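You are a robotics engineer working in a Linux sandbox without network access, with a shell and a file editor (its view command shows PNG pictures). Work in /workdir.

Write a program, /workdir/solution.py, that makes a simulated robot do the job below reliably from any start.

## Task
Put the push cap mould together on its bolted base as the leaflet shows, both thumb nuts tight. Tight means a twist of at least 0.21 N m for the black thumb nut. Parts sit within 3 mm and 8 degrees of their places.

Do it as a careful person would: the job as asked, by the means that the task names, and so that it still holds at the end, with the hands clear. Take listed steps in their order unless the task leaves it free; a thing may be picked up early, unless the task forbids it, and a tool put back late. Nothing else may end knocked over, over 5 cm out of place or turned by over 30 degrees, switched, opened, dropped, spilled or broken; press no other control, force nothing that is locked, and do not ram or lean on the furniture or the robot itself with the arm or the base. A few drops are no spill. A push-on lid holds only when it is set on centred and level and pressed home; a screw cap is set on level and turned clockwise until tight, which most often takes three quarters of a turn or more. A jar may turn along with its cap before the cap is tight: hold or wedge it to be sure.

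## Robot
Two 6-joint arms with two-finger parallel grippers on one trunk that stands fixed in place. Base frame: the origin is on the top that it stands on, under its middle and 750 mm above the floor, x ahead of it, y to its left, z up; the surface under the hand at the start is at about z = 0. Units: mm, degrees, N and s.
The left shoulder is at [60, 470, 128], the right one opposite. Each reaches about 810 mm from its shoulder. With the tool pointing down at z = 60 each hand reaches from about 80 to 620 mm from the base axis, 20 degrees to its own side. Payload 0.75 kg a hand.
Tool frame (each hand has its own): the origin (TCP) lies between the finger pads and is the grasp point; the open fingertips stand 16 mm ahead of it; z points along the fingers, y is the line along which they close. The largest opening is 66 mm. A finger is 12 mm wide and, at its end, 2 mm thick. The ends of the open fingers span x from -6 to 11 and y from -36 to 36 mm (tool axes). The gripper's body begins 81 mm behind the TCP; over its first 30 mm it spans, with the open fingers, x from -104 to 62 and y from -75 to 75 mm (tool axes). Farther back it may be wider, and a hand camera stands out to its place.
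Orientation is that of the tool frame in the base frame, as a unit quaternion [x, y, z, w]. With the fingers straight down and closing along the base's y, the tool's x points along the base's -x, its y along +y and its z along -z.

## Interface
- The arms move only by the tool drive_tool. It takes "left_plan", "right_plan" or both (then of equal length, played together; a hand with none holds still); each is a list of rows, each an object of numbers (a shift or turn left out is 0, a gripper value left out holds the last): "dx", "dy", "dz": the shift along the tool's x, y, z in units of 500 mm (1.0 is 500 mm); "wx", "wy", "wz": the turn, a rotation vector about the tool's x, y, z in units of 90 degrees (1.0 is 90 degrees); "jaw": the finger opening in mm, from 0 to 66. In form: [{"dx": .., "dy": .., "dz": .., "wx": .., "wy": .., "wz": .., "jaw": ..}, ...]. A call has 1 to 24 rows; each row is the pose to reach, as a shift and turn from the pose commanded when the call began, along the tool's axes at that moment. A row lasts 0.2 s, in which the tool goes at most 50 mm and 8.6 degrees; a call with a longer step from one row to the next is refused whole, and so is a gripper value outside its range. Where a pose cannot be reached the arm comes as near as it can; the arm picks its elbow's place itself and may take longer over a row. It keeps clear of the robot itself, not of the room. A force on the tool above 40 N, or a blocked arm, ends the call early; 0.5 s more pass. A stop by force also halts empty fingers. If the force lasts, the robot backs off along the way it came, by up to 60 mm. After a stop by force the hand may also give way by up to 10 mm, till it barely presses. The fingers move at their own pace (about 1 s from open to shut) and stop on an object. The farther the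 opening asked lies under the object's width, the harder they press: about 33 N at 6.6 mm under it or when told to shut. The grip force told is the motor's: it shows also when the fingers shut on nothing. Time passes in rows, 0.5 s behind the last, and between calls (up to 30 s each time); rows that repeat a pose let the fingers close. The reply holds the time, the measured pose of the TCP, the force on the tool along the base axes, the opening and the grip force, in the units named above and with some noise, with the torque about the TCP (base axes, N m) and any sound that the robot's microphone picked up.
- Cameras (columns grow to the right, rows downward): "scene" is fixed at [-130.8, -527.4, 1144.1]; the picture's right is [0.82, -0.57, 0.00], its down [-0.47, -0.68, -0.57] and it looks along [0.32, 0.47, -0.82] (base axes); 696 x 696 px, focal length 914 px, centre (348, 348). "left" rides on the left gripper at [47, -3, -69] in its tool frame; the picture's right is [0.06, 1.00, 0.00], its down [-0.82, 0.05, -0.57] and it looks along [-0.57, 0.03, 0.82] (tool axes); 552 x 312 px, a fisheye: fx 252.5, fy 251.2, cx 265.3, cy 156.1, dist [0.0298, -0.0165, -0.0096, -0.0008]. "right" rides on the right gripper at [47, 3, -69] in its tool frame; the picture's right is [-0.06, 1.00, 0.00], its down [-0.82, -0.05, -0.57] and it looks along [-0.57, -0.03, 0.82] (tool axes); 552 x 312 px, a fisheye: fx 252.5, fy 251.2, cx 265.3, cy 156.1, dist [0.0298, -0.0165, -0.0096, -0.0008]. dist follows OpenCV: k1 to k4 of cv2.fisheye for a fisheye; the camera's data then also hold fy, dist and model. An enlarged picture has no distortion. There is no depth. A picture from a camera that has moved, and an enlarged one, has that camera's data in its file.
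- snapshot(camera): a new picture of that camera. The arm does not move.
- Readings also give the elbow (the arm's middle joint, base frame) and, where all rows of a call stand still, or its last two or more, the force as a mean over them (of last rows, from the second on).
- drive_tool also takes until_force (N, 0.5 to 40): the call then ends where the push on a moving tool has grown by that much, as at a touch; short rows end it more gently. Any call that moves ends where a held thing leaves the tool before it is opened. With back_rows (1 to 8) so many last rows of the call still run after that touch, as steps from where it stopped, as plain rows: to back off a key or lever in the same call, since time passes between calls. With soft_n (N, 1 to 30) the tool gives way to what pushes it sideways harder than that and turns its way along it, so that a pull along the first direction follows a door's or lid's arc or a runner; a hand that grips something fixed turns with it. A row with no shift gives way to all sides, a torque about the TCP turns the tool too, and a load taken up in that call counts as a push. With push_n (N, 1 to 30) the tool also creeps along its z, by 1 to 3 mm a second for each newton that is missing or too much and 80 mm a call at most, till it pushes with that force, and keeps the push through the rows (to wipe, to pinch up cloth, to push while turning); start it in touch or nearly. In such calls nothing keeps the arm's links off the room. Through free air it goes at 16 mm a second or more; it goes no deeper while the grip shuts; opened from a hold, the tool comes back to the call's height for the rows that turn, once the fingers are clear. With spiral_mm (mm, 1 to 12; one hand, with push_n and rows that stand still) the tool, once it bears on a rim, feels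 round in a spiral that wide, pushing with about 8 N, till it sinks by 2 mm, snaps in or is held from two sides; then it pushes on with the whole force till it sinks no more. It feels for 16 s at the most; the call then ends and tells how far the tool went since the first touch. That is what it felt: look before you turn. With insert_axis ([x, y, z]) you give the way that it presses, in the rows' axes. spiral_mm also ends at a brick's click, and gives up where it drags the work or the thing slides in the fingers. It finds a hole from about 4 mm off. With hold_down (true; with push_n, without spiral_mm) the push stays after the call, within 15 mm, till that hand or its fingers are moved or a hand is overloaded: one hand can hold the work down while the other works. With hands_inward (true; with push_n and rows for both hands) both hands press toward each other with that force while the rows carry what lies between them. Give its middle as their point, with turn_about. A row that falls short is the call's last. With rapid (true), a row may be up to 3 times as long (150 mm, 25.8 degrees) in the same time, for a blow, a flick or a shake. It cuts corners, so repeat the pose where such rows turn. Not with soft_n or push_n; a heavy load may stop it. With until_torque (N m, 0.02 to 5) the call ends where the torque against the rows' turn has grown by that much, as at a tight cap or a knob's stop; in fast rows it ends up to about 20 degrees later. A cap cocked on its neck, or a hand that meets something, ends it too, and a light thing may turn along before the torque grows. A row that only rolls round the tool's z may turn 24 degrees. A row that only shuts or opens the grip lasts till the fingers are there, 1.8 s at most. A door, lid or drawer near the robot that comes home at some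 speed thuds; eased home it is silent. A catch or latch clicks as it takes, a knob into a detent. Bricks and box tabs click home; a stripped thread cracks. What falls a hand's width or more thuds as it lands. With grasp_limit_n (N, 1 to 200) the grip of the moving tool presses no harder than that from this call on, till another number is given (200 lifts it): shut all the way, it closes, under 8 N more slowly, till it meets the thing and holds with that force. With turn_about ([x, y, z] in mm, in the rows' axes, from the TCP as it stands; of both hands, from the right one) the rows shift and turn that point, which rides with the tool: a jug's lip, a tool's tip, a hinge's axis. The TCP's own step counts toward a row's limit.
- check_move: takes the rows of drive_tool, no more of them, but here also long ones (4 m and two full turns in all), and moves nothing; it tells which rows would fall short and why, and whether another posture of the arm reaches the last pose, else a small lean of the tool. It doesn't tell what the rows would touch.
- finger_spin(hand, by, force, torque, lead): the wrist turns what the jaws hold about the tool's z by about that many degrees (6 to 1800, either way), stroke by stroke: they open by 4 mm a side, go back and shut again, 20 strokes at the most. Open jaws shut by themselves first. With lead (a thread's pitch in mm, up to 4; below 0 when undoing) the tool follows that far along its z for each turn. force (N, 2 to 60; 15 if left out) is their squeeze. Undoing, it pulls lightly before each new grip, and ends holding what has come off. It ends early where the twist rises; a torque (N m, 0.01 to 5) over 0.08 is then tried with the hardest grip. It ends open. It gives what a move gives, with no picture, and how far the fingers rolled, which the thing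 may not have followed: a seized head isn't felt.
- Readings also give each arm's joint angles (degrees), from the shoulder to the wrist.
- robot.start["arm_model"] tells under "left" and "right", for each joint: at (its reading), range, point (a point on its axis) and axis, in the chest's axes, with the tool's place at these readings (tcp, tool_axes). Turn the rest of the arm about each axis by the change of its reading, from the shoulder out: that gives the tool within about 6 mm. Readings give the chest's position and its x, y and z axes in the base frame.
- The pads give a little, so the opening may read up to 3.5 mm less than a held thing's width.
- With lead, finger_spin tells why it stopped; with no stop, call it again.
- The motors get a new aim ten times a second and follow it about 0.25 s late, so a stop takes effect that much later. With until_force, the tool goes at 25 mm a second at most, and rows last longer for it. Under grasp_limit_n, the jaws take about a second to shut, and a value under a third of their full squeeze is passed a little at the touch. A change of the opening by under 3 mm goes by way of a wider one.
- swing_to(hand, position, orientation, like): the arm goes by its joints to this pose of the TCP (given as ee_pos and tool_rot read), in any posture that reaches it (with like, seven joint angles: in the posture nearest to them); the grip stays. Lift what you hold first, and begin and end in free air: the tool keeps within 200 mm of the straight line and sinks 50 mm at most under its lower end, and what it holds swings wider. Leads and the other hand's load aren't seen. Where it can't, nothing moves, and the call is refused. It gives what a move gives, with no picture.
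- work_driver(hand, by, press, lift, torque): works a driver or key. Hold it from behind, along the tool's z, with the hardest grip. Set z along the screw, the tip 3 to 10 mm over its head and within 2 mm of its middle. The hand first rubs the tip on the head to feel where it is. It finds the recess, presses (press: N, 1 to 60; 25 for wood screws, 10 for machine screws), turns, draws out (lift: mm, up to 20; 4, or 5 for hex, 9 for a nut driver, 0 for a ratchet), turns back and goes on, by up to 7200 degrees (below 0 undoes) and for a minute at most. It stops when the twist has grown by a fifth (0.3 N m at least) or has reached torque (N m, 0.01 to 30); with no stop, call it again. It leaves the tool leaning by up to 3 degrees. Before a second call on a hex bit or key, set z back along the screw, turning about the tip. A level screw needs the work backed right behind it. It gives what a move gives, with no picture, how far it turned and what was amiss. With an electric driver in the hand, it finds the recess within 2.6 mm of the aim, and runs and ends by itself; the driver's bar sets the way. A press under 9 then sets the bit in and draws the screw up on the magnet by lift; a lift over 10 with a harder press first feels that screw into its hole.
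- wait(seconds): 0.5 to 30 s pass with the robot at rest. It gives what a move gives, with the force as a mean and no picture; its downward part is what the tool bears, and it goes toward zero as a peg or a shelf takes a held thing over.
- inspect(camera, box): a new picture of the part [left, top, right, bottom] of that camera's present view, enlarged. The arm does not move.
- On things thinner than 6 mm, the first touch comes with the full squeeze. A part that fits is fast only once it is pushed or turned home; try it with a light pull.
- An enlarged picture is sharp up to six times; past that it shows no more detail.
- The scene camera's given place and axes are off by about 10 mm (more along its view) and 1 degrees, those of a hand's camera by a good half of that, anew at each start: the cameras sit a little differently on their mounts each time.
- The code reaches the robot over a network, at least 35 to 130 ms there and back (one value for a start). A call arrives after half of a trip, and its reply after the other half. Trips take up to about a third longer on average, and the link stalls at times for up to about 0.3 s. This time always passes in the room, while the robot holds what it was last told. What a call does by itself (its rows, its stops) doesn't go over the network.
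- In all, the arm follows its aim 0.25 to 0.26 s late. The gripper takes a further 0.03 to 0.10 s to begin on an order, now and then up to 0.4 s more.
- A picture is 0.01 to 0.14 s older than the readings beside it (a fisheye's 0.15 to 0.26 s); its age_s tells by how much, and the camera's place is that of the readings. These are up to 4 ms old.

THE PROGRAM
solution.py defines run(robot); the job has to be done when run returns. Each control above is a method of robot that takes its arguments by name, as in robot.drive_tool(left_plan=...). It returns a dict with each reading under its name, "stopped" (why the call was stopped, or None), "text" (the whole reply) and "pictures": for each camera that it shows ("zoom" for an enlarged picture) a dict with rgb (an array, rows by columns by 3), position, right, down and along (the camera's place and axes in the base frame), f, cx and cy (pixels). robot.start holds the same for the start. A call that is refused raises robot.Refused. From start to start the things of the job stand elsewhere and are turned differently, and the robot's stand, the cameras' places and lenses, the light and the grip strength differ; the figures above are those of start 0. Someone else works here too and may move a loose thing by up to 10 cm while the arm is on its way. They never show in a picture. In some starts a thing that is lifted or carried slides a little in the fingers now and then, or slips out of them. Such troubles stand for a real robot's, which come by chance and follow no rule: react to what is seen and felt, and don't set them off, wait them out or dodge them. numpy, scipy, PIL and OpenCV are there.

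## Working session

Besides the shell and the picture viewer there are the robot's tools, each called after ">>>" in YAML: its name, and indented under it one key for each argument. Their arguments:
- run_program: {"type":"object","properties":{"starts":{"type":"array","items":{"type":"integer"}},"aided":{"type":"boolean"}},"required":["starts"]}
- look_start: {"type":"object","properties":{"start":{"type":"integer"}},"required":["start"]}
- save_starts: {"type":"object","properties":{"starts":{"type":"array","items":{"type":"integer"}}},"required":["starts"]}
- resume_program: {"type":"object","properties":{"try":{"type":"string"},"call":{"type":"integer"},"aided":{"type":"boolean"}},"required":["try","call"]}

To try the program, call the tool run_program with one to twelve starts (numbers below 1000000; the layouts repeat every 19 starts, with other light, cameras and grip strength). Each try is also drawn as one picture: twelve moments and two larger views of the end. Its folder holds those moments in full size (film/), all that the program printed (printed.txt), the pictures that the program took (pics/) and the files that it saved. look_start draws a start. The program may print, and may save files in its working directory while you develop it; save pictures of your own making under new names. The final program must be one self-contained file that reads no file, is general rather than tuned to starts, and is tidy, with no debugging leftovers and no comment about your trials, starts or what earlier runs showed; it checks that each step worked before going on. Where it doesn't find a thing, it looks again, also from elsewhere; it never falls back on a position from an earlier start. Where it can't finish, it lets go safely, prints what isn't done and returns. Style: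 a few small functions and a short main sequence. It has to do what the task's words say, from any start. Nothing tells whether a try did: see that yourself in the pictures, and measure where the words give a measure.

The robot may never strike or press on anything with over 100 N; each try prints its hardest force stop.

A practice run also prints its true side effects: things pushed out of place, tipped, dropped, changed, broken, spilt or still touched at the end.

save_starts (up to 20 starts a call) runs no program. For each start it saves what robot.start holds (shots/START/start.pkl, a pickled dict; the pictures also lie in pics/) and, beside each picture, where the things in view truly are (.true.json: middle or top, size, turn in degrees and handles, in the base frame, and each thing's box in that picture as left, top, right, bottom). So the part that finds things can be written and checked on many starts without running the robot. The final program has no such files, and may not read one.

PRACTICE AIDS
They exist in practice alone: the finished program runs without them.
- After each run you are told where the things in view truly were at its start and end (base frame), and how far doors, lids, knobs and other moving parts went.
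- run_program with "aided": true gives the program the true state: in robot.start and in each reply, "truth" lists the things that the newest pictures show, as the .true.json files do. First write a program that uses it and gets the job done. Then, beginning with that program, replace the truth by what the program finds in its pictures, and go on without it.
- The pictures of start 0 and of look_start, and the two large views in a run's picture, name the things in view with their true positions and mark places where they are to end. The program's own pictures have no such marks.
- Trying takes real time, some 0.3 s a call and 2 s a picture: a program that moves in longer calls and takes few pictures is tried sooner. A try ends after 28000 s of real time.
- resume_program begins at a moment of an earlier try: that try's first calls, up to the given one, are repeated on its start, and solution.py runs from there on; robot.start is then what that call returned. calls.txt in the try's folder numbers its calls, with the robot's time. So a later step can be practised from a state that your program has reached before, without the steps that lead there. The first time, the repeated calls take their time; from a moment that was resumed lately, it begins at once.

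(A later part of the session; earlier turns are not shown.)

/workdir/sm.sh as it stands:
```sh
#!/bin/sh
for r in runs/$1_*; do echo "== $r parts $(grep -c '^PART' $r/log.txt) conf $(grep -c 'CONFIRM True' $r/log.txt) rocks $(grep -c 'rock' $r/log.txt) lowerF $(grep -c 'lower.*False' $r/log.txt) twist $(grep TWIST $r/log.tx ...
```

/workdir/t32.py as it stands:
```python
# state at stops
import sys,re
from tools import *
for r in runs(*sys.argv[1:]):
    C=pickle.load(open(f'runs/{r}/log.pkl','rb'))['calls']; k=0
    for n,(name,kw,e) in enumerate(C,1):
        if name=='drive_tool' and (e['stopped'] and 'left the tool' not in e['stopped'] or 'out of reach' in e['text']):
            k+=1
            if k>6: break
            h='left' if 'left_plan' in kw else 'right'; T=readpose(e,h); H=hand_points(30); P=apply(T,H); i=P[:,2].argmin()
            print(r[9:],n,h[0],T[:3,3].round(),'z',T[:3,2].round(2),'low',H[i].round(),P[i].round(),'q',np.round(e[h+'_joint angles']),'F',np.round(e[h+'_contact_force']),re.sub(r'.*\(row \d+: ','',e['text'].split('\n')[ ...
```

>>> run_program:
  starts: [87,75,78,79,82,83,86,90,93,94,104,108]

```text
start 87: the program ran to its end; ended at 1205 s after 690 calls; force stops 0; side effects: none; picture: runs/033_start87/film.png
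truly, at the start (base frame, mm): black ejector plate middle [205.0, 507.0, 6.0], turned 159.0 degrees; blue retainer plate middle [340.0, 312.0, 5.0], turned 91.0 degrees; silver core plate middle [399.0, 478.0, 8.0], turned -90.0 degrees; gold cavity plate middle [465.0, 116.0, 10.0], turned -82.0 degrees; ejector pin middle [480.0, -100.0, 39.0], turned -90.0 degrees; red buffer middle [99.0, 301.0, 11.0], turned -174.0 degrees; grey spacer middle [348.0, -45.0, 22.0], turned 122.0 degrees; copper core middle [292.0, -269.0, 11.0], turned -95.0 degrees; brass guide bush middle [395.0, 46.0, 13.0], turned -66.0 degrees; ejector pin middle [480.0, -150.0, 39.0], turned -90.0 degrees; red buffer middle [233.0, 349.0, 11.0], turned -157.0 degrees; grey spacer middle [630.0, -184.0, 22.0], turned -125.0 degrees; copper core middle [210.0, -72.0, 11.0], turned 148.0 degrees; brass guide bush middle [190.0, 70.0, 13.0], turned 35.0 degrees; steel sprue bush middle [154.0, -178.0, 16.0], turned -23.0 degrees; black thumb nut middle [358.0, -185.0, 8.0], turned -178.0 degrees
truly, at the end (base frame, mm): black ejector plate middle [305.0, 100.0, 22.0], turned 90.0 degrees; blue retainer plate middle [305.0, 100.0, 33.0], turned 90.0 degrees; silver core plate middle [305.0, 100.0, 69.0], turned 90.0 degrees; gold cavity plate middle [305.0, 100.0, 87.0], turned -90.0 degrees; red buffer middle [305.0, 73.0, 49.0], turned 170.0 degrees; grey spacer middle [305.0, 164.0, 38.0], turned 130.0 degrees; copper core middle [306.0, 73.0, 80.0], turned -64.0 degrees; brass guide bush middle [305.0, 36.0, 92.0], turned -98.0 degrees; ejector pin middle [305.0, 73.0, 57.0], turned -30.0 degrees; red buffer middle [305.0, 128.0, 49.0], turned 146.0 degrees; grey spacer middle [305.0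, 36.0, 38.0], turned -96.0 degrees; copper core middle [306.0, 127.0, 80.0], turned 150.0 degrees; brass guide bush middle [305.0, 164.0, 92.0], turned 61.0 degrees; steel sprue bush middle [305.0, 100.0, 93.0], turned -10.0 degrees; black thumb nut middle [305.0, 36.0, 112.0], turned 155.0 degrees; black thumb nut middle [305.0, 164.0, 112.0], turned 131.0 degrees
The mould is put together and both thumb nuts are tight.

start 75: the program ran to its end; ended at 1129 s after 644 calls; force stops 0; side effects: none; picture: runs/033_start75/film.png
truly, at the start (base frame, mm): black ejector plate middle [104.0, -73.0, 6.0], turned 179.0 degrees; blue retainer plate middle [337.0, 135.0, 5.0], turned -78.0 degrees; silver core plate middle [464.0, 121.0, 8.0], turned -95.0 degrees; gold cavity plate middle [482.0, -79.0, 10.0], turned -91.0 degrees; ejector pin middle [480.0, -250.0, 39.0], turned -90.0 degrees; red buffer middle [189.0, 182.0, 11.0], turned -91.0 degrees; grey spacer middle [405.0, -227.0, 22.0], turned 80.0 degrees; copper core middle [386.0, -425.0, 11.0], turned 123.0 degrees; brass guide bush middle [407.0, -163.0, 13.0], turned 26.0 degrees; ejector pin middle [480.0, -300.0, 39.0], turned -90.0 degrees; red buffer middle [411.0, 265.0, 11.0], turned -99.0 degrees; grey spacer middle [382.0, -53.0, 22.0], turned 4.0 degrees; copper core middle [158.0, -255.0, 11.0], turned 59.0 degrees; brass guide bush middle [410.0, -274.0, 13.0], turned -1.0 degrees; steel sprue bush middle [468.0, -428.0, 16.0], turned 111.0 degrees; black thumb nut middle [212.0, -38.0, 8.0], turned -16.0 degrees
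truly, at the end (base frame, mm): black ejector plate middle [305.0, -50.0, 22.0], turned -90.0 degrees; blue retainer plate middle [305.0, -50.0, 33.0], turned -90.0 degrees; silver core plate middle [305.0, -50.0, 69.0], turned -90.0 degrees; gold cavity plate middle [306.0, -50.0, 87.0], turned -90.0 degrees; red buffer middle [304.0, -77.0, 49.0], turned -91.0 degrees; grey spacer middle [305.0, -114.0, 38.0], turned 111.0 degrees; brass guide bush middle [305.0, 14.0, 92.0], turned 57.0 degrees; red buffer middle [305.0, -23.0, 49.0], turned 18.0 degrees; grey spacer middle [305.0, 14.0, 38.0], turned 19.0 degrees; brass guide bush middle [305.0, -114.0, 92.0], turned -19.0 degrees; steel sprue bush middle [306.0, -50.0, 93.0], turned 156.0 degrees; black thumb nut middle [305.0, 14.0, 112.0], turned -113.0 degrees; black thumb nut middle [305.0, -114.0, 112.0], turned -14.0 degrees; black handle collar middle [480.0, 482.0, 63.0], turned 90.0 degrees; red push cap middle [335.0, 460.0, 9.0], turned -90.0 degrees; gold trim ring middle [290.0, 555.0, 5.0], turned -90.0 degrees
The mould is put together and both thumb nuts are tight.

start 78: the program ran to its end; ended at 1128 s after 646 calls; force stops 0; side effects: none; picture: runs/033_start78/film.png
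truly, at the start (base frame, mm): black ejector plate middle [183.0, 226.0, 6.0], turned -176.0 degrees; blue retainer plate middle [423.0, 188.0, 5.0], turned 44.0 degrees; silver core plate middle [397.0, 437.0, 8.0], turned -166.0 degrees; gold cavity plate middle [480.0, 5.0, 10.0], turned -86.0 degrees; ejector pin middle [480.0, -150.0, 39.0], turned -90.0 degrees; red buffer middle [391.0, 338.0, 11.0], turned 66.0 degrees; grey spacer middle [112.0, -185.0, 22.0], turned 52.0 degrees; copper core middle [428.0, -234.0, 11.0], turned 88.0 degrees; brass guide bush middle [178.0, -33.0, 13.0], turned -137.0 degrees; ejector pin middle [480.0, -200.0, 39.0], turned -90.0 degrees; red buffer middle [300.0, 358.0, 11.0], turned -62.0 degrees; grey spacer middle [226.0, 35.0, 22.0], turned 131.0 degrees; copper core middle [280.0, -132.0, 11.0], turned -136.0 degrees; brass guide bush middle [510.0, -117.0, 13.0], turned 77.0 degrees; steel sprue bush middle [546.0, -252.0, 16.0], turned -16.0 degrees; black thumb nut middle [414.0, 41.0, 8.0], turned -5.0 degrees
truly, at the end (base frame, mm): black ejector plate middle [305.0, 50.0, 22.0], turned 90.0 degrees; blue retainer plate middle [305.0, 50.0, 33.0], turned -90.0 degrees; silver core plate middle [305.0, 50.0, 69.0], turned 90.0 degrees; gold cavity plate middle [305.0, 50.0, 87.0], turned -90.0 degrees; red buffer middle [304.0, 22.0, 49.0], turned 66.0 degrees; grey spacer middle [305.0, -14.0, 38.0], turned 53.0 degrees; copper core middle [305.0, 23.0, 80.0], turned 133.0 degrees; brass guide bush middle [305.0, 114.0, 92.0], turned -121.0 degrees; ejector pin middle [304.0, 23.0, 57.0], turned -46.0 degrees; red buffer middle [304.0, 77.0, 49.0], turned -106.0 degrees; grey spacer middle [305.0,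 114.0, 38.0], turned 132.0 degrees; copper core middle [305.0, 77.0, 80.0], turned -135.0 degrees; brass guide bush middle [305.0, -14.0, 92.0], turned -36.0 degrees; steel sprue bush middle [304.0, 49.0, 93.0], turned 14.0 degrees; black thumb nut middle [305.0, 114.0, 112.0], turned -97.0 degrees; black thumb nut middle [305.0, -14.0, 112.0], turned 32.0 degrees
The mould is put together and both thumb nuts are tight.

start 79: the program ran to its end; ended at 1178 s after 682 calls; force stops 0; side effects: none; picture: runs/033_start79/film.png
truly, at the start (base frame, mm): black ejector plate middle [194.0, 231.0, 6.0], turned 92.0 degrees; blue retainer plate middle [369.0, 274.0, 5.0], turned -94.0 degrees; silver core plate middle [465.0, 280.0, 8.0], turned -90.0 degrees; gold cavity plate middle [435.0, 134.0, 10.0], turned -14.0 degrees; ejector pin middle [480.0, -150.0, 39.0], turned -90.0 degrees; red buffer middle [340.0, 408.0, 11.0], turned -72.0 degrees; grey spacer middle [178.0, 124.0, 22.0], turned -31.0 degrees; copper core middle [330.0, -246.0, 11.0], turned -127.0 degrees; brass guide bush middle [410.0, -239.0, 13.0], turned 24.0 degrees; ejector pin middle [480.0, -200.0, 39.0], turned -90.0 degrees; red buffer middle [259.0, 222.0, 11.0], turned -97.0 degrees; grey spacer middle [478.0, -326.0, 22.0], turned 110.0 degrees; copper core middle [158.0, -205.0, 11.0], turned 170.0 degrees; brass guide bush middle [320.0, -141.0, 13.0], turned 117.0 degrees; steel sprue bush middle [444.0, -80.0, 16.0], turned 54.0 degrees; black thumb nut middle [213.0, -64.0, 8.0], turned 3.0 degrees
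truly, at the end (base frame, mm): black ejector plate middle [305.0, 50.0, 22.0], turned 90.0 degrees; blue retainer plate middle [305.0, 50.0, 33.0], turned -90.0 degrees; silver core plate middle [305.0, 50.0, 69.0], turned -90.0 degrees; gold cavity plate middle [305.0, 50.0, 87.0], turned -90.0 degrees; red buffer middle [306.0, 78.0, 49.0], turned -132.0 degrees; grey spacer middle [305.0, 114.0, 38.0], turned -30.0 degrees; copper core middle [305.0, 24.0, 80.0], turned -95.0 degrees; brass guide bush middle [305.0, -14.0, 92.0], turned 135.0 degrees; red buffer middle [305.0, 24.0, 49.0], turned -126.0 degrees; grey spacer middle [305.0, -14.0, 38.0], turned 156.0 degrees; copper core middle [306.0, 77.0, 80.0], turned -175.0 degrees; brass guide bush middle [305.0, 114.0, 92.0], turned 147.0 degrees; steel sprue bush middle [305.0, 49.0, 93.0], turned 70.0 degrees; black thumb nut middle [305.0, 114.0, 112.0], turned 14.0 degrees; black thumb nut middle [305.0, -14.0, 112.0], turned -76.0 degrees; black handle collar middle [480.0, 582.0, 63.0], turned 90.0 degrees
The mould is put together and both thumb nuts are tight.

start 82: the program ran to its end; ended at 1145 s after 660 calls; force stops 0; side effects: none; picture: runs/033_start82/film.png
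truly, at the start (base frame, mm): black ejector plate middle [221.0, 241.0, 6.0], turned 4.0 degrees; blue retainer plate middle [259.0, 365.0, 5.0], turned 41.0 degrees; silver core plate middle [427.0, 146.0, 8.0], turned -77.0 degrees; gold cavity plate middle [446.0, -72.0, 10.0], turned -11.0 degrees; ejector pin middle [480.0, -150.0, 39.0], turned -90.0 degrees; red buffer middle [528.0, 297.0, 11.0], turned -154.0 degrees; grey spacer middle [155.0, 13.0, 22.0], turned 20.0 degrees; copper core middle [205.0, -66.0, 11.0], turned -68.0 degrees; brass guide bush middle [211.0, -237.0, 13.0], turned -66.0 degrees; ejector pin middle [480.0, -200.0, 39.0], turned -90.0 degrees; red buffer middle [327.0, 230.0, 11.0], turned -3.0 degrees; grey spacer middle [220.0, 98.0, 22.0], turned 158.0 degrees; copper core middle [502.0, -343.0, 11.0], turned -145.0 degrees; brass guide bush middle [328.0, -294.0, 13.0], turned -162.0 degrees; steel sprue bush middle [263.0, -108.0, 16.0], turned 40.0 degrees; black thumb nut middle [411.0, -205.0, 8.0], turned 96.0 degrees
truly, at the end (base frame, mm): black ejector plate middle [305.0, 50.0, 22.0], turned -90.0 degrees; blue retainer plate middle [305.0, 50.0, 33.0], turned -90.0 degrees; silver core plate middle [305.0, 50.0, 69.0], turned -90.0 degrees; gold cavity plate middle [305.0, 51.0, 87.0], turned 90.0 degrees; grey spacer middle [305.0, -14.0, 38.0], turned 21.0 degrees; copper core middle [305.0, 77.0, 80.0], turned -45.0 degrees; brass guide bush middle [305.0, 114.0, 92.0], turned -40.0 degrees; red buffer middle [305.0, 23.0, 49.0], turned -32.0 degrees; grey spacer middle [305.0, 114.0, 38.0], turned 124.0 degrees; copper core middle [305.0, 23.0, 80.0], turned -86.0 degrees; brass guide bush middle [305.0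, -14.0, 92.0], turned -118.0 degrees; steel sprue bush middle [305.0, 51.0, 93.0], turned 41.0 degrees; black thumb nut middle [305.0, -14.0, 112.0], turned 66.0 degrees; black thumb nut middle [305.0, 114.0, 112.0], turned -122.0 degrees; black handle collar middle [480.0, 582.0, 63.0], turned 90.0 degrees; red push cap middle [335.0, 560.0, 9.0], turned -90.0 degrees
The mould is put together and both thumb nuts are tight.

start 83: the program ran to its end; ended at 1119 s after 634 calls; force stops 15, the hardest at 66 N; side effects: none; picture: runs/033_start83/film.png
truly, at the start (base frame, mm): black ejector plate middle [151.0, 218.0, 6.0], turned 154.0 degrees; blue retainer plate middle [219.0, 382.0, 5.0], turned -148.0 degrees; silver core plate middle [439.0, 266.0, 8.0], turned 90.0 degrees; gold cavity plate middle [464.0, 12.0, 10.0], turned -82.0 degrees; ejector pin middle [480.0, -150.0, 39.0], turned -90.0 degrees; red buffer middle [470.0, 380.0, 11.0], turned 30.0 degrees; grey spacer middle [192.0, 41.0, 22.0], turned -179.0 degrees; copper core middle [222.0, -21.0, 11.0], turned 93.0 degrees; brass guide bush middle [207.0, -101.0, 13.0], turned -93.0 degrees; ejector pin middle [480.0, -200.0, 39.0], turned -90.0 degrees; red buffer middle [545.0, 313.0, 11.0], turned 21.0 degrees; grey spacer middle [459.0, -357.0, 22.0], turned 25.0 degrees; copper core middle [325.0, -168.0, 11.0], turned 91.0 degrees; brass guide bush middle [341.0, -271.0, 13.0], turned -56.0 degrees; steel sprue bush middle [394.0, -200.0, 16.0], turned 39.0 degrees; black thumb nut middle [368.0, 96.0, 8.0], turned -88.0 degrees
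truly, at the end (base frame, mm): black ejector plate middle [305.0, 50.0, 22.0], turned 90.0 degrees; blue retainer plate middle [305.0, 50.0, 33.0], turned 90.0 degrees; silver core plate middle [305.0, 50.0, 69.0], turned 90.0 degrees; gold cavity plate middle [304.0, 50.0, 87.0], turned -90.0 degrees; grey spacer middle [305.0, 114.0, 38.0], turned 180.0 degrees; copper core middle [305.0, 77.0, 80.0], turned 45.0 degrees; brass guide bush middle [305.0, 114.0, 92.0], turned -83.0 degrees; red buffer middle [305.0, 23.0, 49.0], turned 50.0 degrees; grey spacer middle [305.0, -14.0, 38.0], turned 88.0 degrees; copper core middle [305.0, 23.0, 80.0], turned 121.0 degrees; brass guide bush middle [305.0, -14.0, 92.0], turned -13.0 degrees; steel sprue bush middle [304.0, 49.0, 93.0], turned 53.0 degrees; black thumb nut middle [368.0, 96.0, 8.0], turned -88.0 degrees; black thumb nut middle [651.0, -233.0, 8.0], turned -179.0 degrees; black handle collar middle [480.0, 582.0, 63.0], turned 90.0 degrees; red push cap middle [335.0, 560.0, 9.0], turned -90.0 degrees
Stopped: stopped in row 5 (right hand): the force on the tool passed its limit at 63 N (the readings are from

start 86: the program ran to its end; ended at 1227 s after 703 calls; force stops 0; side effects: none; picture: runs/033_start86/film.png
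truly, at the start (base frame, mm): black ejector plate middle [524.0, 401.0, 6.0], turned 144.0 degrees; blue retainer plate middle [373.0, 272.0, 5.0], turned -94.0 degrees; silver core plate middle [172.0, 219.0, 8.0], turned 76.0 degrees; gold cavity plate middle [416.0, 111.0, 10.0], turned -110.0 degrees; ejector pin middle [480.0, -150.0, 39.0], turned -90.0 degrees; red buffer middle [153.0, 358.0, 11.0], turned -75.0 degrees; grey spacer middle [218.0, -277.0, 22.0], turned -107.0 degrees; copper core middle [168.0, -24.0, 11.0], turned 153.0 degrees; brass guide bush middle [406.0, -327.0, 13.0], turned 128.0 degrees; ejector pin middle [480.0, -200.0, 39.0], turned -90.0 degrees; red buffer middle [301.0, 446.0, 11.0], turned 140.0 degrees; grey spacer middle [574.0, -264.0, 22.0], turned -126.0 degrees; copper core middle [401.0, -259.0, 11.0], turned -67.0 degrees; brass guide bush middle [369.0, -87.0, 13.0], turned -41.0 degrees; steel sprue bush middle [154.0, -168.0, 16.0], turned -8.0 degrees; black thumb nut middle [176.0, 38.0, 8.0], turned 173.0 degrees
truly, at the end (base frame, mm): black ejector plate middle [305.0, 50.0, 22.0], turned 90.0 degrees; blue retainer plate middle [305.0, 50.0, 33.0], turned -90.0 degrees; silver core plate middle [305.0, 50.0, 69.0], turned 90.0 degrees; gold cavity plate middle [305.0, 50.0, 87.0], turned -90.0 degrees; red buffer middle [305.0, 23.0, 49.0], turned 45.0 degrees; grey spacer middle [305.0, -14.0, 38.0], turned -92.0 degrees; copper core middle [305.0, 77.0, 80.0], turned 168.0 degrees; brass guide bush middle [305.0, -14.0, 92.0], turned 169.0 degrees; red buffer middle [306.0, 77.0, 49.0], turned 95.0 degrees; grey spacer middle [305.0, 114.0, 38.0], turned -79.0 degrees; copper core middle [305.0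, 23.0, 80.0], turned -22.0 degrees; brass guide bush middle [305.0, 114.0, 92.0], turned 3.0 degrees; steel sprue bush middle [305.0, 50.0, 93.0], turned -23.0 degrees; black thumb nut middle [305.0, 114.0, 112.0], turned 138.0 degrees; black thumb nut middle [305.0, -14.0, 112.0], turned -33.0 degrees; black handle collar middle [480.0, 582.0, 63.0], turned 90.0 degrees
The mould is put together and both thumb nuts are tight.

start 90: the program ran to its end; ended at 1231 s after 685 calls; force stops 0; side effects: none; picture: runs/033_start90/film.png
truly, at the start (base frame, mm): black ejector plate middle [72.0, 136.0, 6.0], turned -70.0 degrees; blue retainer plate middle [322.0, 443.0, 5.0], turned -145.0 degrees; silver core plate middle [477.0, 274.0, 8.0], turned -93.0 degrees; gold cavity plate middle [451.0, 90.0, 10.0], turned -58.0 degrees; ejector pin middle [480.0, -150.0, 39.0], turned -90.0 degrees; red buffer middle [269.0, 251.0, 11.0], turned 125.0 degrees; grey spacer middle [347.0, -88.0, 22.0], turned -74.0 degrees; copper core middle [452.0, -313.0, 11.0], turned -175.0 degrees; brass guide bush middle [401.0, -360.0, 13.0], turned -170.0 degrees; ejector pin middle [480.0, -200.0, 39.0], turned -90.0 degrees; red buffer middle [138.0, 341.0, 11.0], turned -159.0 degrees; grey spacer middle [296.0, -295.0, 22.0], turned -134.0 degrees; copper core middle [335.0, -218.0, 11.0], turned 168.0 degrees; brass guide bush middle [399.0, -46.0, 13.0], turned 97.0 degrees; steel sprue bush middle [360.0, -148.0, 16.0], turned 76.0 degrees; black thumb nut middle [271.0, -103.0, 8.0], turned -85.0 degrees
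truly, at the end (base frame, mm): black ejector plate middle [305.0, 50.0, 22.0], turned -90.0 degrees; blue retainer plate middle [305.0, 50.0, 33.0], turned 90.0 degrees; silver core plate middle [305.0, 50.0, 69.0], turned -90.0 degrees; gold cavity plate middle [305.0, 49.0, 87.0], turned -90.0 degrees; red buffer middle [305.0, 23.0, 49.0], turned 80.0 degrees; grey spacer middle [305.0, 114.0, 38.0], turned -73.0 degrees; brass guide bush middle [305.0, -14.0, 92.0], turned -125.0 degrees; red buffer middle [304.0, 76.0, 49.0], turned -173.0 degrees; grey spacer middle [305.0, -14.0, 38.0], turned -100.0 degrees; copper core middle [305.0, 77.0, 80.0], turned -175.0 degrees; brass guide bush middle [305.0, 114.0, 92.0], turned 137.0 degrees; steel sprue bush middle [304.0, 50.0, 93.0], turned 125.0 degrees; black thumb nut middle [305.0, -14.0, 112.0], turned 179.0 degrees; black thumb nut middle [305.0, 114.0, 112.0], turned 24.0 degrees; black handle collar middle [480.0, 582.0, 63.0], turned 90.0 degrees; red push cap middle [335.0, 560.0, 9.0], turned -90.0 degrees
The mould is put together and both thumb nuts are tight.

start 93: the program ran to its end; ended at 1177 s after 665 calls; force stops 0; side effects: none; picture: runs/033_start93/film.png
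truly, at the start (base frame, mm): black ejector plate middle [157.0, 133.0, 6.0], turned -11.0 degrees; blue retainer plate middle [313.0, 223.0, 5.0], turned -9.0 degrees; silver core plate middle [438.0, 376.0, 8.0], turned 40.0 degrees; gold cavity plate middle [410.0, 51.0, 10.0], turned 99.0 degrees; ejector pin middle [480.0, -150.0, 39.0], turned -90.0 degrees; red buffer middle [288.0, 302.0, 11.0], turned -10.0 degrees; grey spacer middle [437.0, -64.0, 22.0], turned 0.0 degrees; copper core middle [247.0, -253.0, 11.0], turned -169.0 degrees; brass guide bush middle [589.0, -204.0, 13.0], turned -27.0 degrees; ejector pin middle [480.0, -200.0, 39.0], turned -90.0 degrees; red buffer middle [310.0, 345.0, 11.0], turned 26.0 degrees; grey spacer middle [121.0, 9.0, 22.0], turned 43.0 degrees; copper core middle [189.0, -50.0, 11.0], turned -150.0 degrees; brass guide bush middle [338.0, -197.0, 13.0], turned 113.0 degrees; steel sprue bush middle [120.0, -155.0, 16.0], turned -129.0 degrees; black thumb nut middle [346.0, -118.0, 8.0], turned 153.0 degrees
truly, at the end (base frame, mm): black ejector plate middle [305.0, 50.0, 22.0], turned -90.0 degrees; blue retainer plate middle [305.0, 50.0, 33.0], turned -90.0 degrees; silver core plate middle [305.0, 50.0, 69.0], turned -90.0 degrees; gold cavity plate middle [305.0, 50.0, 87.0], turned 90.0 degrees; red buffer middle [305.0, 23.0, 49.0], turned -57.0 degrees; grey spacer middle [305.0, -14.0, 38.0], turned 15.0 degrees; copper core middle [305.0, 23.0, 80.0], turned -144.0 degrees; brass guide bush middle [305.0, -14.0, 92.0], turned -14.0 degrees; red buffer middle [305.0, 78.0, 49.0], turned -20.0 degrees; grey spacer middle [305.0, 114.0, 38.0], turned 38.0 degrees; copper core middle [306.0,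 77.0, 80.0], turned -135.0 degrees; brass guide bush middle [305.0, 114.0, 92.0], turned 158.0 degrees; steel sprue bush middle [306.0, 50.0, 93.0], turned -145.0 degrees; black thumb nut middle [305.0, 114.0, 112.0], turned 133.0 degrees; black thumb nut middle [305.0, -14.0, 112.0], turned -20.0 degrees; red push cap middle [335.0, 560.0, 9.0], turned -90.0 degrees
The mould is put together and both thumb nuts are tight.

start 94: the program ran to its end; ended at 1138 s after 664 calls; force stops 0; side effects: none; picture: runs/033_start94/film.png
truly, at the start (base frame, mm): black ejector plate middle [103.0, -73.0, 6.0], turned 179.0 degrees; blue retainer plate middle [337.0, 134.0, 5.0], turned -78.0 degrees; silver core plate middle [464.0, 121.0, 8.0], turned -95.0 degrees; gold cavity plate middle [482.0, -79.0, 10.0], turned -91.0 degrees; ejector pin middle [480.0, -250.0, 39.0], turned -90.0 degrees; red buffer middle [189.0, 181.0, 11.0], turned -91.0 degrees; grey spacer middle [405.0, -228.0, 22.0], turned 80.0 degrees; copper core middle [386.0, -425.0, 11.0], turned 123.0 degrees; brass guide bush middle [407.0, -163.0, 13.0], turned 26.0 degrees; ejector pin middle [480.0, -300.0, 39.0], turned -90.0 degrees; red buffer middle [411.0, 265.0, 11.0], turned -99.0 degrees; grey spacer middle [382.0, -54.0, 22.0], turned 4.0 degrees; copper core middle [158.0, -255.0, 11.0], turned 59.0 degrees; brass guide bush middle [410.0, -274.0, 13.0], turned -1.0 degrees; steel sprue bush middle [468.0, -428.0, 16.0], turned 111.0 degrees; black thumb nut middle [212.0, -39.0, 8.0], turned -16.0 degrees
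truly, at the end (base frame, mm): black ejector plate middle [305.0, -50.0, 22.0], turned -90.0 degrees; blue retainer plate middle [305.0, -50.0, 33.0], turned -90.0 degrees; silver core plate middle [305.0, -50.0, 69.0], turned -90.0 degrees; gold cavity plate middle [305.0, -50.0, 87.0], turned -90.0 degrees; red buffer middle [305.0, -77.0, 49.0], turned -87.0 degrees; grey spacer middle [305.0, -114.0, 38.0], turned 111.0 degrees; brass guide bush middle [305.0, 14.0, 92.0], turned 56.0 degrees; red buffer middle [305.0, -23.0, 49.0], turned 19.0 degrees; grey spacer middle [305.0, 14.0, 38.0], turned 20.0 degrees; brass guide bush middle [305.0, -114.0, 92.0], turned 28.0 degrees; steel sprue bush middle [305.0, -50.0, 93.0], turned 156.0 degrees; black thumb nut middle [305.0, 14.0, 112.0], turned -125.0 degrees; black thumb nut middle [305.0, -114.0, 112.0], turned -31.0 degrees; black handle collar middle [480.0, 482.0, 63.0], turned 90.0 degrees; red push cap middle [335.0, 460.0, 9.0], turned -90.0 degrees; gold trim ring middle [290.0, 555.0, 5.0], turned -90.0 degrees
The mould is put together and both thumb nuts are tight.

start 104: the program ran to its end; ended at 1074 s after 619 calls; force stops 0; side effects: none; picture: runs/033_start104/film.png
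truly, at the start (base frame, mm): black ejector plate middle [208.0, 360.0, 6.0], turned 92.0 degrees; blue retainer plate middle [-56.0, 242.0, 5.0], turned 18.0 degrees; silver core plate middle [311.0, 283.0, 8.0], turned -111.0 degrees; gold cavity plate middle [324.0, 11.0, 10.0], turned 101.0 degrees; ejector pin middle [330.0, -200.0, 39.0], turned -90.0 degrees; red buffer middle [73.0, 27.0, 11.0], turned -96.0 degrees; grey spacer middle [13.0, -200.0, 22.0], turned -9.0 degrees; copper core middle [104.0, -334.0, 11.0], turned 58.0 degrees; brass guide bush middle [228.0, -381.0, 13.0], turned 47.0 degrees; ejector pin middle [330.0, -250.0, 39.0], turned -90.0 degrees; red buffer middle [191.0, 147.0, 11.0], turned 132.0 degrees; grey spacer middle [221.0, -141.0, 22.0], turned -164.0 degrees; copper core middle [63.0, -272.0, 11.0], turned 83.0 degrees; brass guide bush middle [164.0, -189.0, 13.0], turned -176.0 degrees; steel sprue bush middle [231.0, -264.0, 16.0], turned -58.0 degrees; black thumb nut middle [170.0, -347.0, 8.0], turned -12.0 degrees
truly, at the end (base frame, mm): black ejector plate middle [155.0, 1.0, 22.0], turned 90.0 degrees; blue retainer plate middle [155.0, 0.0, 33.0], turned 90.0 degrees; silver core plate middle [155.0, 0.0, 69.0], turned -90.0 degrees; gold cavity plate middle [155.0, 0.0, 87.0], turned 90.0 degrees; grey spacer middle [155.0, -64.0, 38.0], turned -39.0 degrees; brass guide bush middle [155.0, -64.0, 92.0], turned 91.0 degrees; red buffer middle [155.0, 27.0, 49.0], turned 88.0 degrees; grey spacer middle [155.0, 64.0, 38.0], turned -150.0 degrees; brass guide bush middle [155.0, 64.0, 92.0], turned 180.0 degrees; steel sprue bush middle [155.0, 1.0, 93.0], turned -27.0 degrees; black thumb nut middle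 [155.0, -64.0, 112.0], turned -25.0 degrees; black thumb nut middle [155.0, 64.0, 112.0], turned -96.0 degrees; black handle collar middle [330.0, 532.0, 63.0], turned 90.0 degrees; red push cap middle [185.0, 510.0, 9.0], turned -90.0 degrees; black valve stopper middle [230.0, 605.0, 14.0], turned -90.0 degrees; gold trim ring middle [140.0, 605.0, 5.0], turned -90.0 degrees
The mould is put together and both thumb nuts are tight.

start 108: the program ran to its end; ended at 1137 s after 625 calls; force stops 1, the hardest at 40 N; side effects: none; picture: runs/033_start108/film.png
truly, at the start (base frame, mm): black ejector plate middle [231.0, 354.0, 6.0], turned 23.0 degrees; blue retainer plate middle [488.0, 265.0, 5.0], turned -97.0 degrees; silver core plate middle [462.0, 451.0, 8.0], turned -11.0 degrees; gold cavity plate middle [488.0, 87.0, 10.0], turned -90.0 degrees; ejector pin middle [480.0, -100.0, 39.0], turned -90.0 degrees; red buffer middle [240.0, 568.0, 11.0], turned -140.0 degrees; grey spacer middle [329.0, 275.0, 22.0], turned 80.0 degrees; copper core middle [339.0, -113.0, 11.0], turned -165.0 degrees; brass guide bush middle [347.0, -262.0, 13.0], turned -131.0 degrees; ejector pin middle [480.0, -150.0, 39.0], turned -90.0 degrees; red buffer middle [200.0, 160.0, 11.0], turned 110.0 degrees; grey spacer middle [428.0, 135.0, 22.0], turned 76.0 degrees; copper core middle [217.0, 17.0, 11.0], turned -4.0 degrees; brass guide bush middle [196.0, 88.0, 13.0], turned -11.0 degrees; steel sprue bush middle [355.0, -166.0, 16.0], turned 41.0 degrees; black thumb nut middle [318.0, -56.0, 8.0], turned -180.0 degrees
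truly, at the end (base frame, mm): black ejector plate middle [305.0, 100.0, 22.0], turned -90.0 degrees; blue retainer plate middle [305.0, 100.0, 33.0], turned -90.0 degrees; silver core plate middle [305.0, 100.0, 69.0], turned -90.0 degrees; gold cavity plate middle [305.0, 100.0, 87.0], turned -90.0 degrees; ejector pin middle [305.0, 127.0, 57.0], turned -76.0 degrees; red buffer middle [305.0, 127.0, 49.0], turned 87.0 degrees; grey spacer middle [305.0, 164.0, 38.0], turned 35.0 degrees; copper core middle [305.0, 72.0, 80.0], turned -135.0 degrees; brass guide bush middle [305.0, 36.0, 92.0], turned -175.0 degrees; ejector pin middle [305.0, 73.0, 57.0], turned -43.0 degrees; red buffer middle [305.0, 73.0, 49.0], turned 80.0 degrees; grey spacer middle [305.0, 36.0, 38.0], turned 62.0 degrees; copper core middle [305.0, 126.0, 80.0], turned 11.0 degrees; brass guide bush middle [305.0, 164.0, 92.0], turned 19.0 degrees; steel sprue bush middle [305.0, 99.0, 93.0], turned 87.0 degrees; black thumb nut middle [305.0, 164.0, 112.0], turned 155.0 degrees
The mould is put together and both thumb nuts are tight.
```

```bash
cd /workdir; ./sm.sh 033 3 | cut -c1-118 | sed 's/END.*//'; sed -n '/PART black thumb/,$p' runs/033_start83/log.txt | head -32 | cut -c1-170; python3 t32.py 033 | grep -E "^(83|108)" | sed -n '1,3p;16,18p' | cut -c1-170; grep -B9 -A4 "SETBACK.*limit" runs/033_start108/log.txt | cut -c1-160
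```

```text
== runs/033_start104 parts 17 conf 19 rocks 1 lowerF 0 twist 0.36 0.30 0.31  
== runs/033_start108 parts 17 conf 19 rocks 0 lowerF 0 twist 0.40 0.40  
SETBACK #287 part 9 stopped in row 5 (left hand): the force on the tool passed its limit at 40 N (the readings are fro
SETBACK #291 part 9 the silver core plate is not where it was
== runs/033_start75 parts 17 conf 19 rocks 0 lowerF 0 twist 0.36 0.43  
SETBACK #415 part 13 the brass guide bush is not where it was
== runs/033_start78 parts 17 conf 19 rocks 0 lowerF 0 twist 0.39 0.36  
SETBACK #179 part 5 the red buffer is not where it was
== runs/033_start79 parts 17 conf 19 rocks 1 lowerF 0 twist 0.37 0.33  
SETBACK #401 part 12 stopped in row 8 (left hand): the held thing left the tool
== runs/033_start82 parts 17 conf 19 rocks 3 lowerF 0 twist 0.36 0.34  
SETBACK #263 part 8 the grey spacer is not where it was
== runs/033_start83 parts 16 conf 15 rocks 1 lowerF 0 twist  
SETBACK #374 part 12 stopped in row 8 (left hand): the held thing left the tool
SETBACK #450 part 14 the brass guide bush is not where it was
SETBACK #510 part 16 the black thumb nut is not where it was
== runs/033_start86 parts 17 conf 19 rocks 0 lowerF 0 twist 0.30 0.32 0.26 0.28 0.29  
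== runs/033_start87 parts 17 conf 19 rocks 2 lowerF 1 twist 0.30 0.42 0.37  
SETBACK #78 part 1 the black ejector plate does not lie in the fingers as it should
SETBACK #284 part 8 the grey spacer is not where it was
== runs/033_start90 parts 17 conf 19 rocks 2 lowerF 1 twist 0.37 0.47  
SETBACK #522 part 15 stopped in row 1 (right hand): the held thing left the tool
== runs/033_start93 parts 17 conf 19 rocks 1 lowerF 0 twist 0.37 0.36  
== runs/033_start94 parts 17 conf 19 rocks 4 lowerF 2 twist 0.35 0.31 0.35  
PART black thumb nut -64 call 508 real 1239 cpu 93 [0.33 0.65 0.31 0.03 0.14 0.28] [0.29 0.68 0.52 0.04 0.08 0.2 ]
PLAN black thumb nut [205.  22.   0.] right c0.2 lean-0 None
  #509 t853 r p45 [207.5  23.6  70.9] err [-0.6  0.3 -2.1 -0.1  0.   0.5] F [0.2, 1.3, 3.6] o 58.2
  #510 look f1017
SETBACK #510 part 16 the black thumb nut is not where it was
    close 0.01 [205.2  22.5   0. ] t0 d [0. 0. 0. 0. 0. 0.]
  #511 jaws 66 -> 66.2 0.0 [207.4  22.9  69.5]
  #512 t857 r p10 [207.2  22.4 157.1] err [-0.3 -0.5  3.   0.4 -0.3 -0. ] F [-0.3, -1.7, -4.8] o 66.2
  #513 t861 r p45 [ 308.5 -449.4  269.4] err [-0.5 -1.2 -0.6 -0.   0.3  0.1] F [4.8, 2.1, 2.4] o 66.2
  #514 t864 l p45 [190.   72.1 220.6] err [ 0.2  1.5  0.6 -0.1 -0.3  0.3] F [-3.8, 11.3, -5.4] o 65.6
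  #515 look f469
STOCK 1 ['black thumb nut'] thumb nut [371.  96.] t0 0.78;
  #516 t869 l p45 [309.3 448.3 270.4] err [ 0.2  0.1  0.4 -0.1 -0.1 -0.3] F [8.3, -0.8, 5.2] o 65.6
  #517 t872 r p45 [188.9 -69.  217.7] err [-0.8  1.6 -2.3  0.1  0.2 -0.3] F [-3.1, -10.8, -4.5] o 66.2
  #518 look f460
STOCK 1 ['black thumb nut'] thumb nut [371.  96.] t0 0.78;
  #519 t877 r p45 [ 309.9 -449.8  271.3] err [ 0.9 -1.6  1.3 -0.3  0.2  0.1] F [7.1, 2.4, 4.2] o 66.2
  #520 t880 l p45 [148.3 202.8 217.3] err [ 1.8 -1.  -2.7  0.3 -0.1  0.2] F [1.1, -3.2, 4.7] o 65.6
  #521 look f469
STOCK 1 ['black thumb nut'] thumb nut [371.  96.] t0 0.78;
  #522 t884 l p45 [306.8 448.1 270.2] err [-2.3 -0.1  0.2 -0.2  0.4 -0.2] F [-0.9, 1.2, -6.0] o 65.6
  #523 t887 r p45 [ 145.  -205.6  218.7] err [-1.5 -1.9 -1.3 -0.1  0.2  0. ] F [2.1, 0.7, 4.2] o 66.2
  #524 look f460
STOCK 1 ['black thumb nut'] thumb nut [371.  96.] t0 0.78;
  #525 t890 r p45 [ 311.1 -448.2  272.3] err [ 2.  -0.   2.3 -0.2 -0.7  0.1] F [0.0, 1.3, -6.2] o 66.2
  #526 t894 l p45 [138.2  57.4 249.5] err [-2.  -0.3  4.5 -0.6 -0.3  0.1] F [-2.2, 13.2, -6.5] o 65.6
  #527 look f469
STOCK 1 ['black thumb nut'] thumb nut [371.  96.] t0 0.78;
  #528 t899 l p45 [308.5 447.  267.9] err [-0.6 -1.3 -2.1 -0.1  0.1 -0.2] F [8.1, -2.0, 4.2] o 65.6
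  #529 t902 r p45 [138.7 -57.9 244.3] err [-1.4 -0.1 -0.7 -0.2  0.4  0.1] F [-1.4, -11.2, -5.9] o 66.2
  #530 look f460
STOCK 1 ['black thumb nut'] thumb nut [371.  96.] t0 0.78;
108 287 l [465. 450.  32.] z [ 0.02 -0.04 -1.  ] low [ 8. 16. 16.] [460. 467.  15.] q [  2.  18.   0. 105.   3.  56.  -9.] F [-2. -1.  1.] 
108 551 l [303.  36. 114.] z [-0.03 -0.   -1.  ] low [ 8. 16. 16.] [314.  21.  97.] q [  60.   30.    0.   68.    1.   82. -111.] F [-0.  2.  0.] 
108 610 l [302. 163. 115.] z [-0.04 -0.02 -1.  ] low [ 8. 16. 16.] [317. 153.  98.] q [ 50.  10.   0. 100.   2.  71. -99.] F [ 2. -2.  0.] 
  CONFIRM True
PART silver core plate 0 call 282 real 694 cpu 61 [0.23 0.62 0.43 0.02 0.03 0.2 ] [0.33 0.4  0.3  0.03 0.03 0.23]
PLAN silver core plate [462. 455.   0.] left c0.0 lean-0 None
  #283 t499 l p45 [464.5 453.9  95.9] err [-0.  -0.4  1.9 -0.2 -0.  -0. ] F [1.2, -1.1, 4.6] o 66.0
  #284 look f445
    close 0.75 [462.1 456.2   2. ] t1 d [ 0.5  1.4  2.  -0.3 -0.4  0.1]
  #285 t501 l p15 [465.3 455.3  39.9] err [ 0.4 -0.5 -1.1 -0.  -0.2  0. ] F [0.8, -0.9, 4.0] o 66.0
  #286 t503 l p8 [465.3 455.8  33.9] err [ 0.4  0.  11.3  0.3 -0.2  0.1] F [-5.9, -2.1, 21.7] o 65.3
  #287 drive_tool TEXT stops so far: 1, the hardest at 40 N stopped in row 5 (left hand): the force on the tool passed its limit at 40 N (the readings are from 
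SETBACK #287 part 9 stopped in row 5 (left hand): the force on the tool passed its limit at 40 N (the readings are from after the stop); the commanded pose is n
  #288 drive_tool TEXT stops so far: 1, the hardest at 40 N
  #288 jaws 66 -> 65.7 0.1 [465.3 455.6  34.2]
  #289 drive_tool TEXT stops so far: 1, the hardest at 40 N
  #289 t509 l p10 [465.3 456.1 152.5] err [ 0.   0.5 -1.6  0.  -0.1  0.3] F [-0.2, 0.5, -5.5] o 65.8
```

View /workdir/runs/033_start83/film.png

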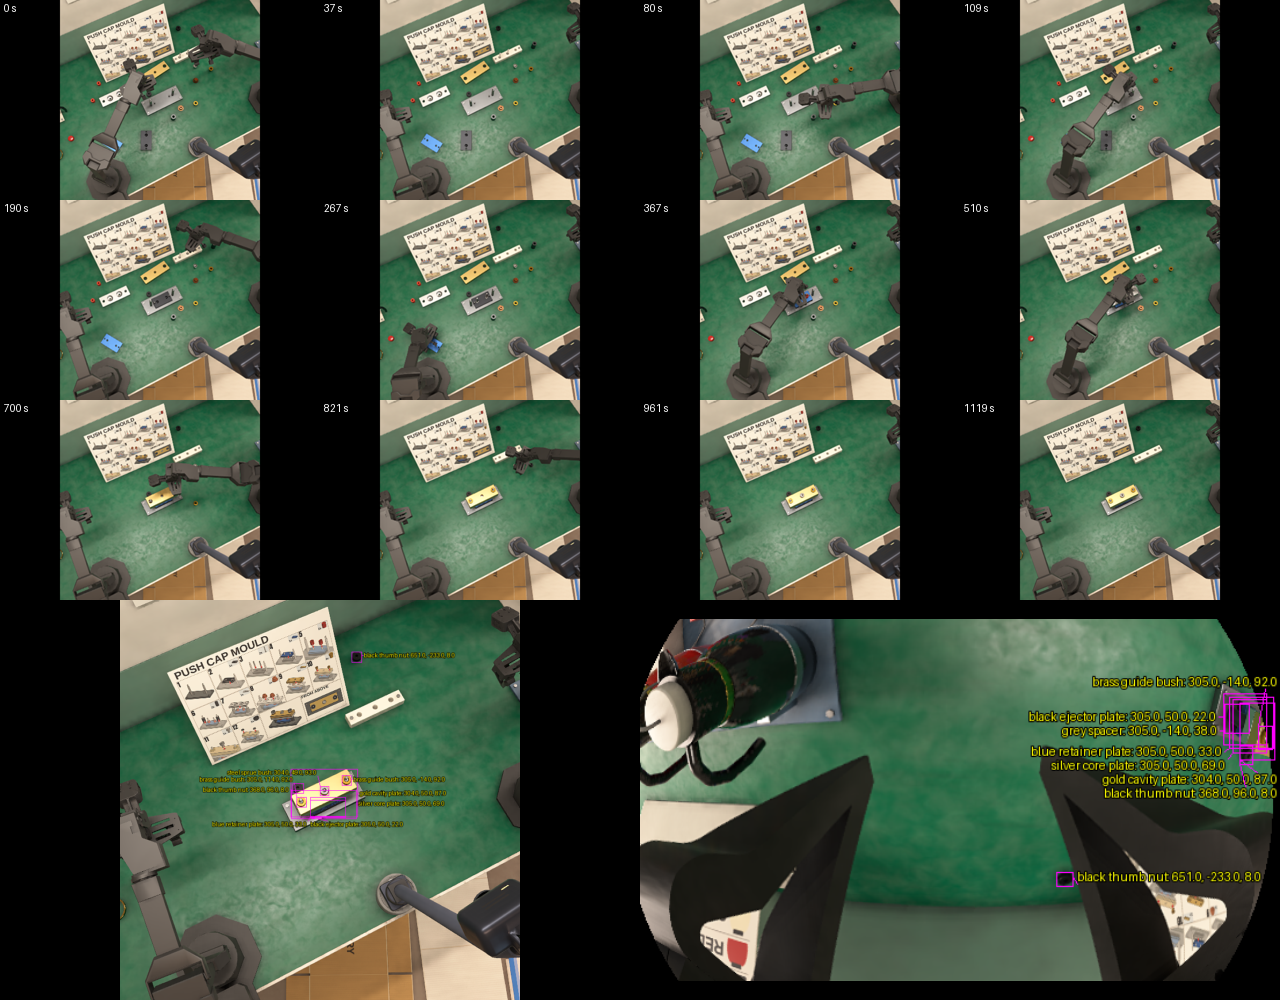

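```bash
cd /workdir && grep -m1 "STOCK 22" runs/033_start83/log.txt | tr ';' '\n' | tail -7 | tr '\n' ';'; echo; grep -m1 CAL runs/033_start83/log.txt | cut -c1-200; grep -m2 -B7 "SETBACK.*limit" runs/033_start83/log.txt | grep -v "TEXT stops so far: [0-9]*, the hardest at .. N$" | cut -c1-170; grep -E "^PLAN black th|SETBACK.*limit" runs/033_start83/log.txt | sed 's/ (the readings.*//; s/.*limit//; s/PLAN black thumb nut//' | tr '\n' ' ' | cut -c1-900; echo; cat t32.py; python3 t32.py 033_start83 | cut -c1-170 | head -4
```

```text
 ey spacer [ 460. -357.] t0 0.73; uide bush [ 342. -270.] t0 0.68; prue bush [ 396. -203.] t0 0.60; thumb nut [205.  22.] t0 0.48; ector pin [ 483. -199.] t0 0.50; ector pin [ 482. -149.] t0 0.49;;
CAL (array([-0.68, -0.25,  0.09,  1.45, -1.22,  2.91]), array([ 45.25,  -6.6 , -73.47])) (array([-0.74,  0.05, -0.48,  1.25,  0.38,  2.62]), array([ 46.74,   0.61, -65.69])) [306.8  50.5] 89.849355852
STOCK 1 ['black thumb nut'] thumb nut [371.  96.] t0 0.78;
  #586 t1035 l p45 [309.7 448.5 268.3] err [ 0.6  0.2 -1.7 -0.   0.  -0.2] F [-6.5, 0.3, -5.5] o 65.6
  #587 t1037 r p45 [ 339.7 -470.8  268.8] err [-0.3 -0.8 -1.2 -0.1  0.3  0.1] F [-6.5, 1.0, -5.0] o 66.2
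  #588 look f460
STOCK 1 [] thumb nut [ 366. -636.] t90 0.51;
PLAN black thumb nut [ 366. -636.   14.] tilt 90 right c6.3 lean-52
  #590 drive_tool TEXT stops so far: 1, the hardest at 44 N stopped in row 10 (right hand): the force on the tool passed its limit at 44 N (the readings are from after th
SETBACK #590 part 16 stopped in row 10 (right hand): the force on the tool passed its limit at 44 N (the readings are from after the stop); the commanded pose is now the 
  #591 jaws 66 -> 65.6 0.1 [ 350.7 -592.   184.8]
  #592 t1048 r p10 [ 351.1 -591.6  184.8] err [ 0.4  0.3 -0.  -0.2  0.2  0.1] F [1.5, -3.1, -0.3] o 65.9
PLAN black thumb nut [ 366. -636.   14.] tilt 90 right c6.3 lean-52
  #593 drive_tool TEXT stops so far: 2, the hardest at 59 N stopped in row 5 (right hand): the force on the tool passed its limit at 59 N (the readings are from after the
SETBACK #593 part 16 stopped in row 5 (right hand): the force on the tool passed its limit at 59 N (the readings are from after the stop); the commanded pose is now the m
 [205.  22.   0.] right c0.2 lean-0 None  [ 366. -636.   14.] tilt 90 right c6.3 lean-52  at 44 N  [ 366. -636.   14.] tilt 90 right c6.3 lean-52  at 59 N  [ 366. -636.   14.] tilt 90 right c6.3 lean-52  at 60 N  [ 366. -636.   14.] tilt 90 right c6.3 lean-52  at 62 N  [ 366. -636.   14.] tilt 90 right c6.3 lean-52  at 66 N  [ 366. -636.   14.] tilt 90 right c6.3 lean-52  at 57 N  [ 366. -636.   14.] tilt 90 right c6.3 lean-52  at 57 N  [ 366. -636.   14.] tilt 90 right c6.3 lean-52  at 46 N  [ 366. -636.   14.] tilt 90 right c6.3 lean-52  at 46 N  [ 366. -636.   14.] tilt 90 right c6.3 lean-52  at 46 N  [ 366. -636.   14.] tilt 90 right c6.3 lean-52  at 51 N  [ 366. -636.   14.] tilt 90 right c6.3 lean-52  at 56 N  [ 366. -636.   14.] tilt 90 right c6.3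 lean-52  at 46 N  [ 366. -636.   14.] tilt 90 right c6.3 lean-52  at 61 N  [ 366. -636.   14.] tilt 90 right c6.3 lean-52  at 63 N 

# state at stops
import sys,re
from tools import *
for r in runs(*sys.argv[1:]):
    C=pickle.load(open(f'runs/{r}/log.pkl','rb'))['calls']; k=0
    for n,(name,kw,e) in enumerate(C,1):
        if name=='drive_tool' and (e['stopped'] and 'left the tool' not in e['stopped'] or 'out of reach' in e['text']):
            k+=1
            if k>6: break
            h='left' if 'left_plan' in kw else 'right'; T=readpose(e,h); H=hand_points(30); P=apply(T,H); i=P[:,2].argmin()
            print(r[9:],n,h[0],T[:3,3].round(),'z',T[:3,2].round(2),'low',H[i].round(),P[i].round(),'q',np.round(e[h+'_joint angles']),'F',np.round(e[h+'_contact_force']),re.sub(r'.*\(row \d+: ','',e['text'].split('\n')[-1])[:60] if not e['stopped'] else '')
83 590 r [ 348. -591.  179.] z [ 0.57  0.3  -0.76] low [ -2. -16.  16.] [ 347. -574.  164.] q [-46. -17.   0. 127.  43.  65.  77.] F [-3.  3. -2.] 
83 593 r [ 352. -590.  182.] z [ 0.61  0.3  -0.73] low [ -2. -16.  16.] [ 352. -572.  168.] q [-47. -18.   0. 128.  47.  64.  80.] F [-4.  4.  3.] 
83 596 r [ 353. -590.  183.] z [ 0.62  0.3  -0.72] low [ -2. -16.  16.] [ 353. -572.  169.] q [-47. -18.   0. 128.  48.  63.  80.] F [-1.  6.  5.] 
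83 599 r [ 351. -590.  183.] z [ 0.62  0.3  -0.72] low [ -2. -16.  16.] [ 352. -573.  169.] q [-47. -18.   0. 128.  47.  64.  80.] F [-2.  5.  5.] 
```

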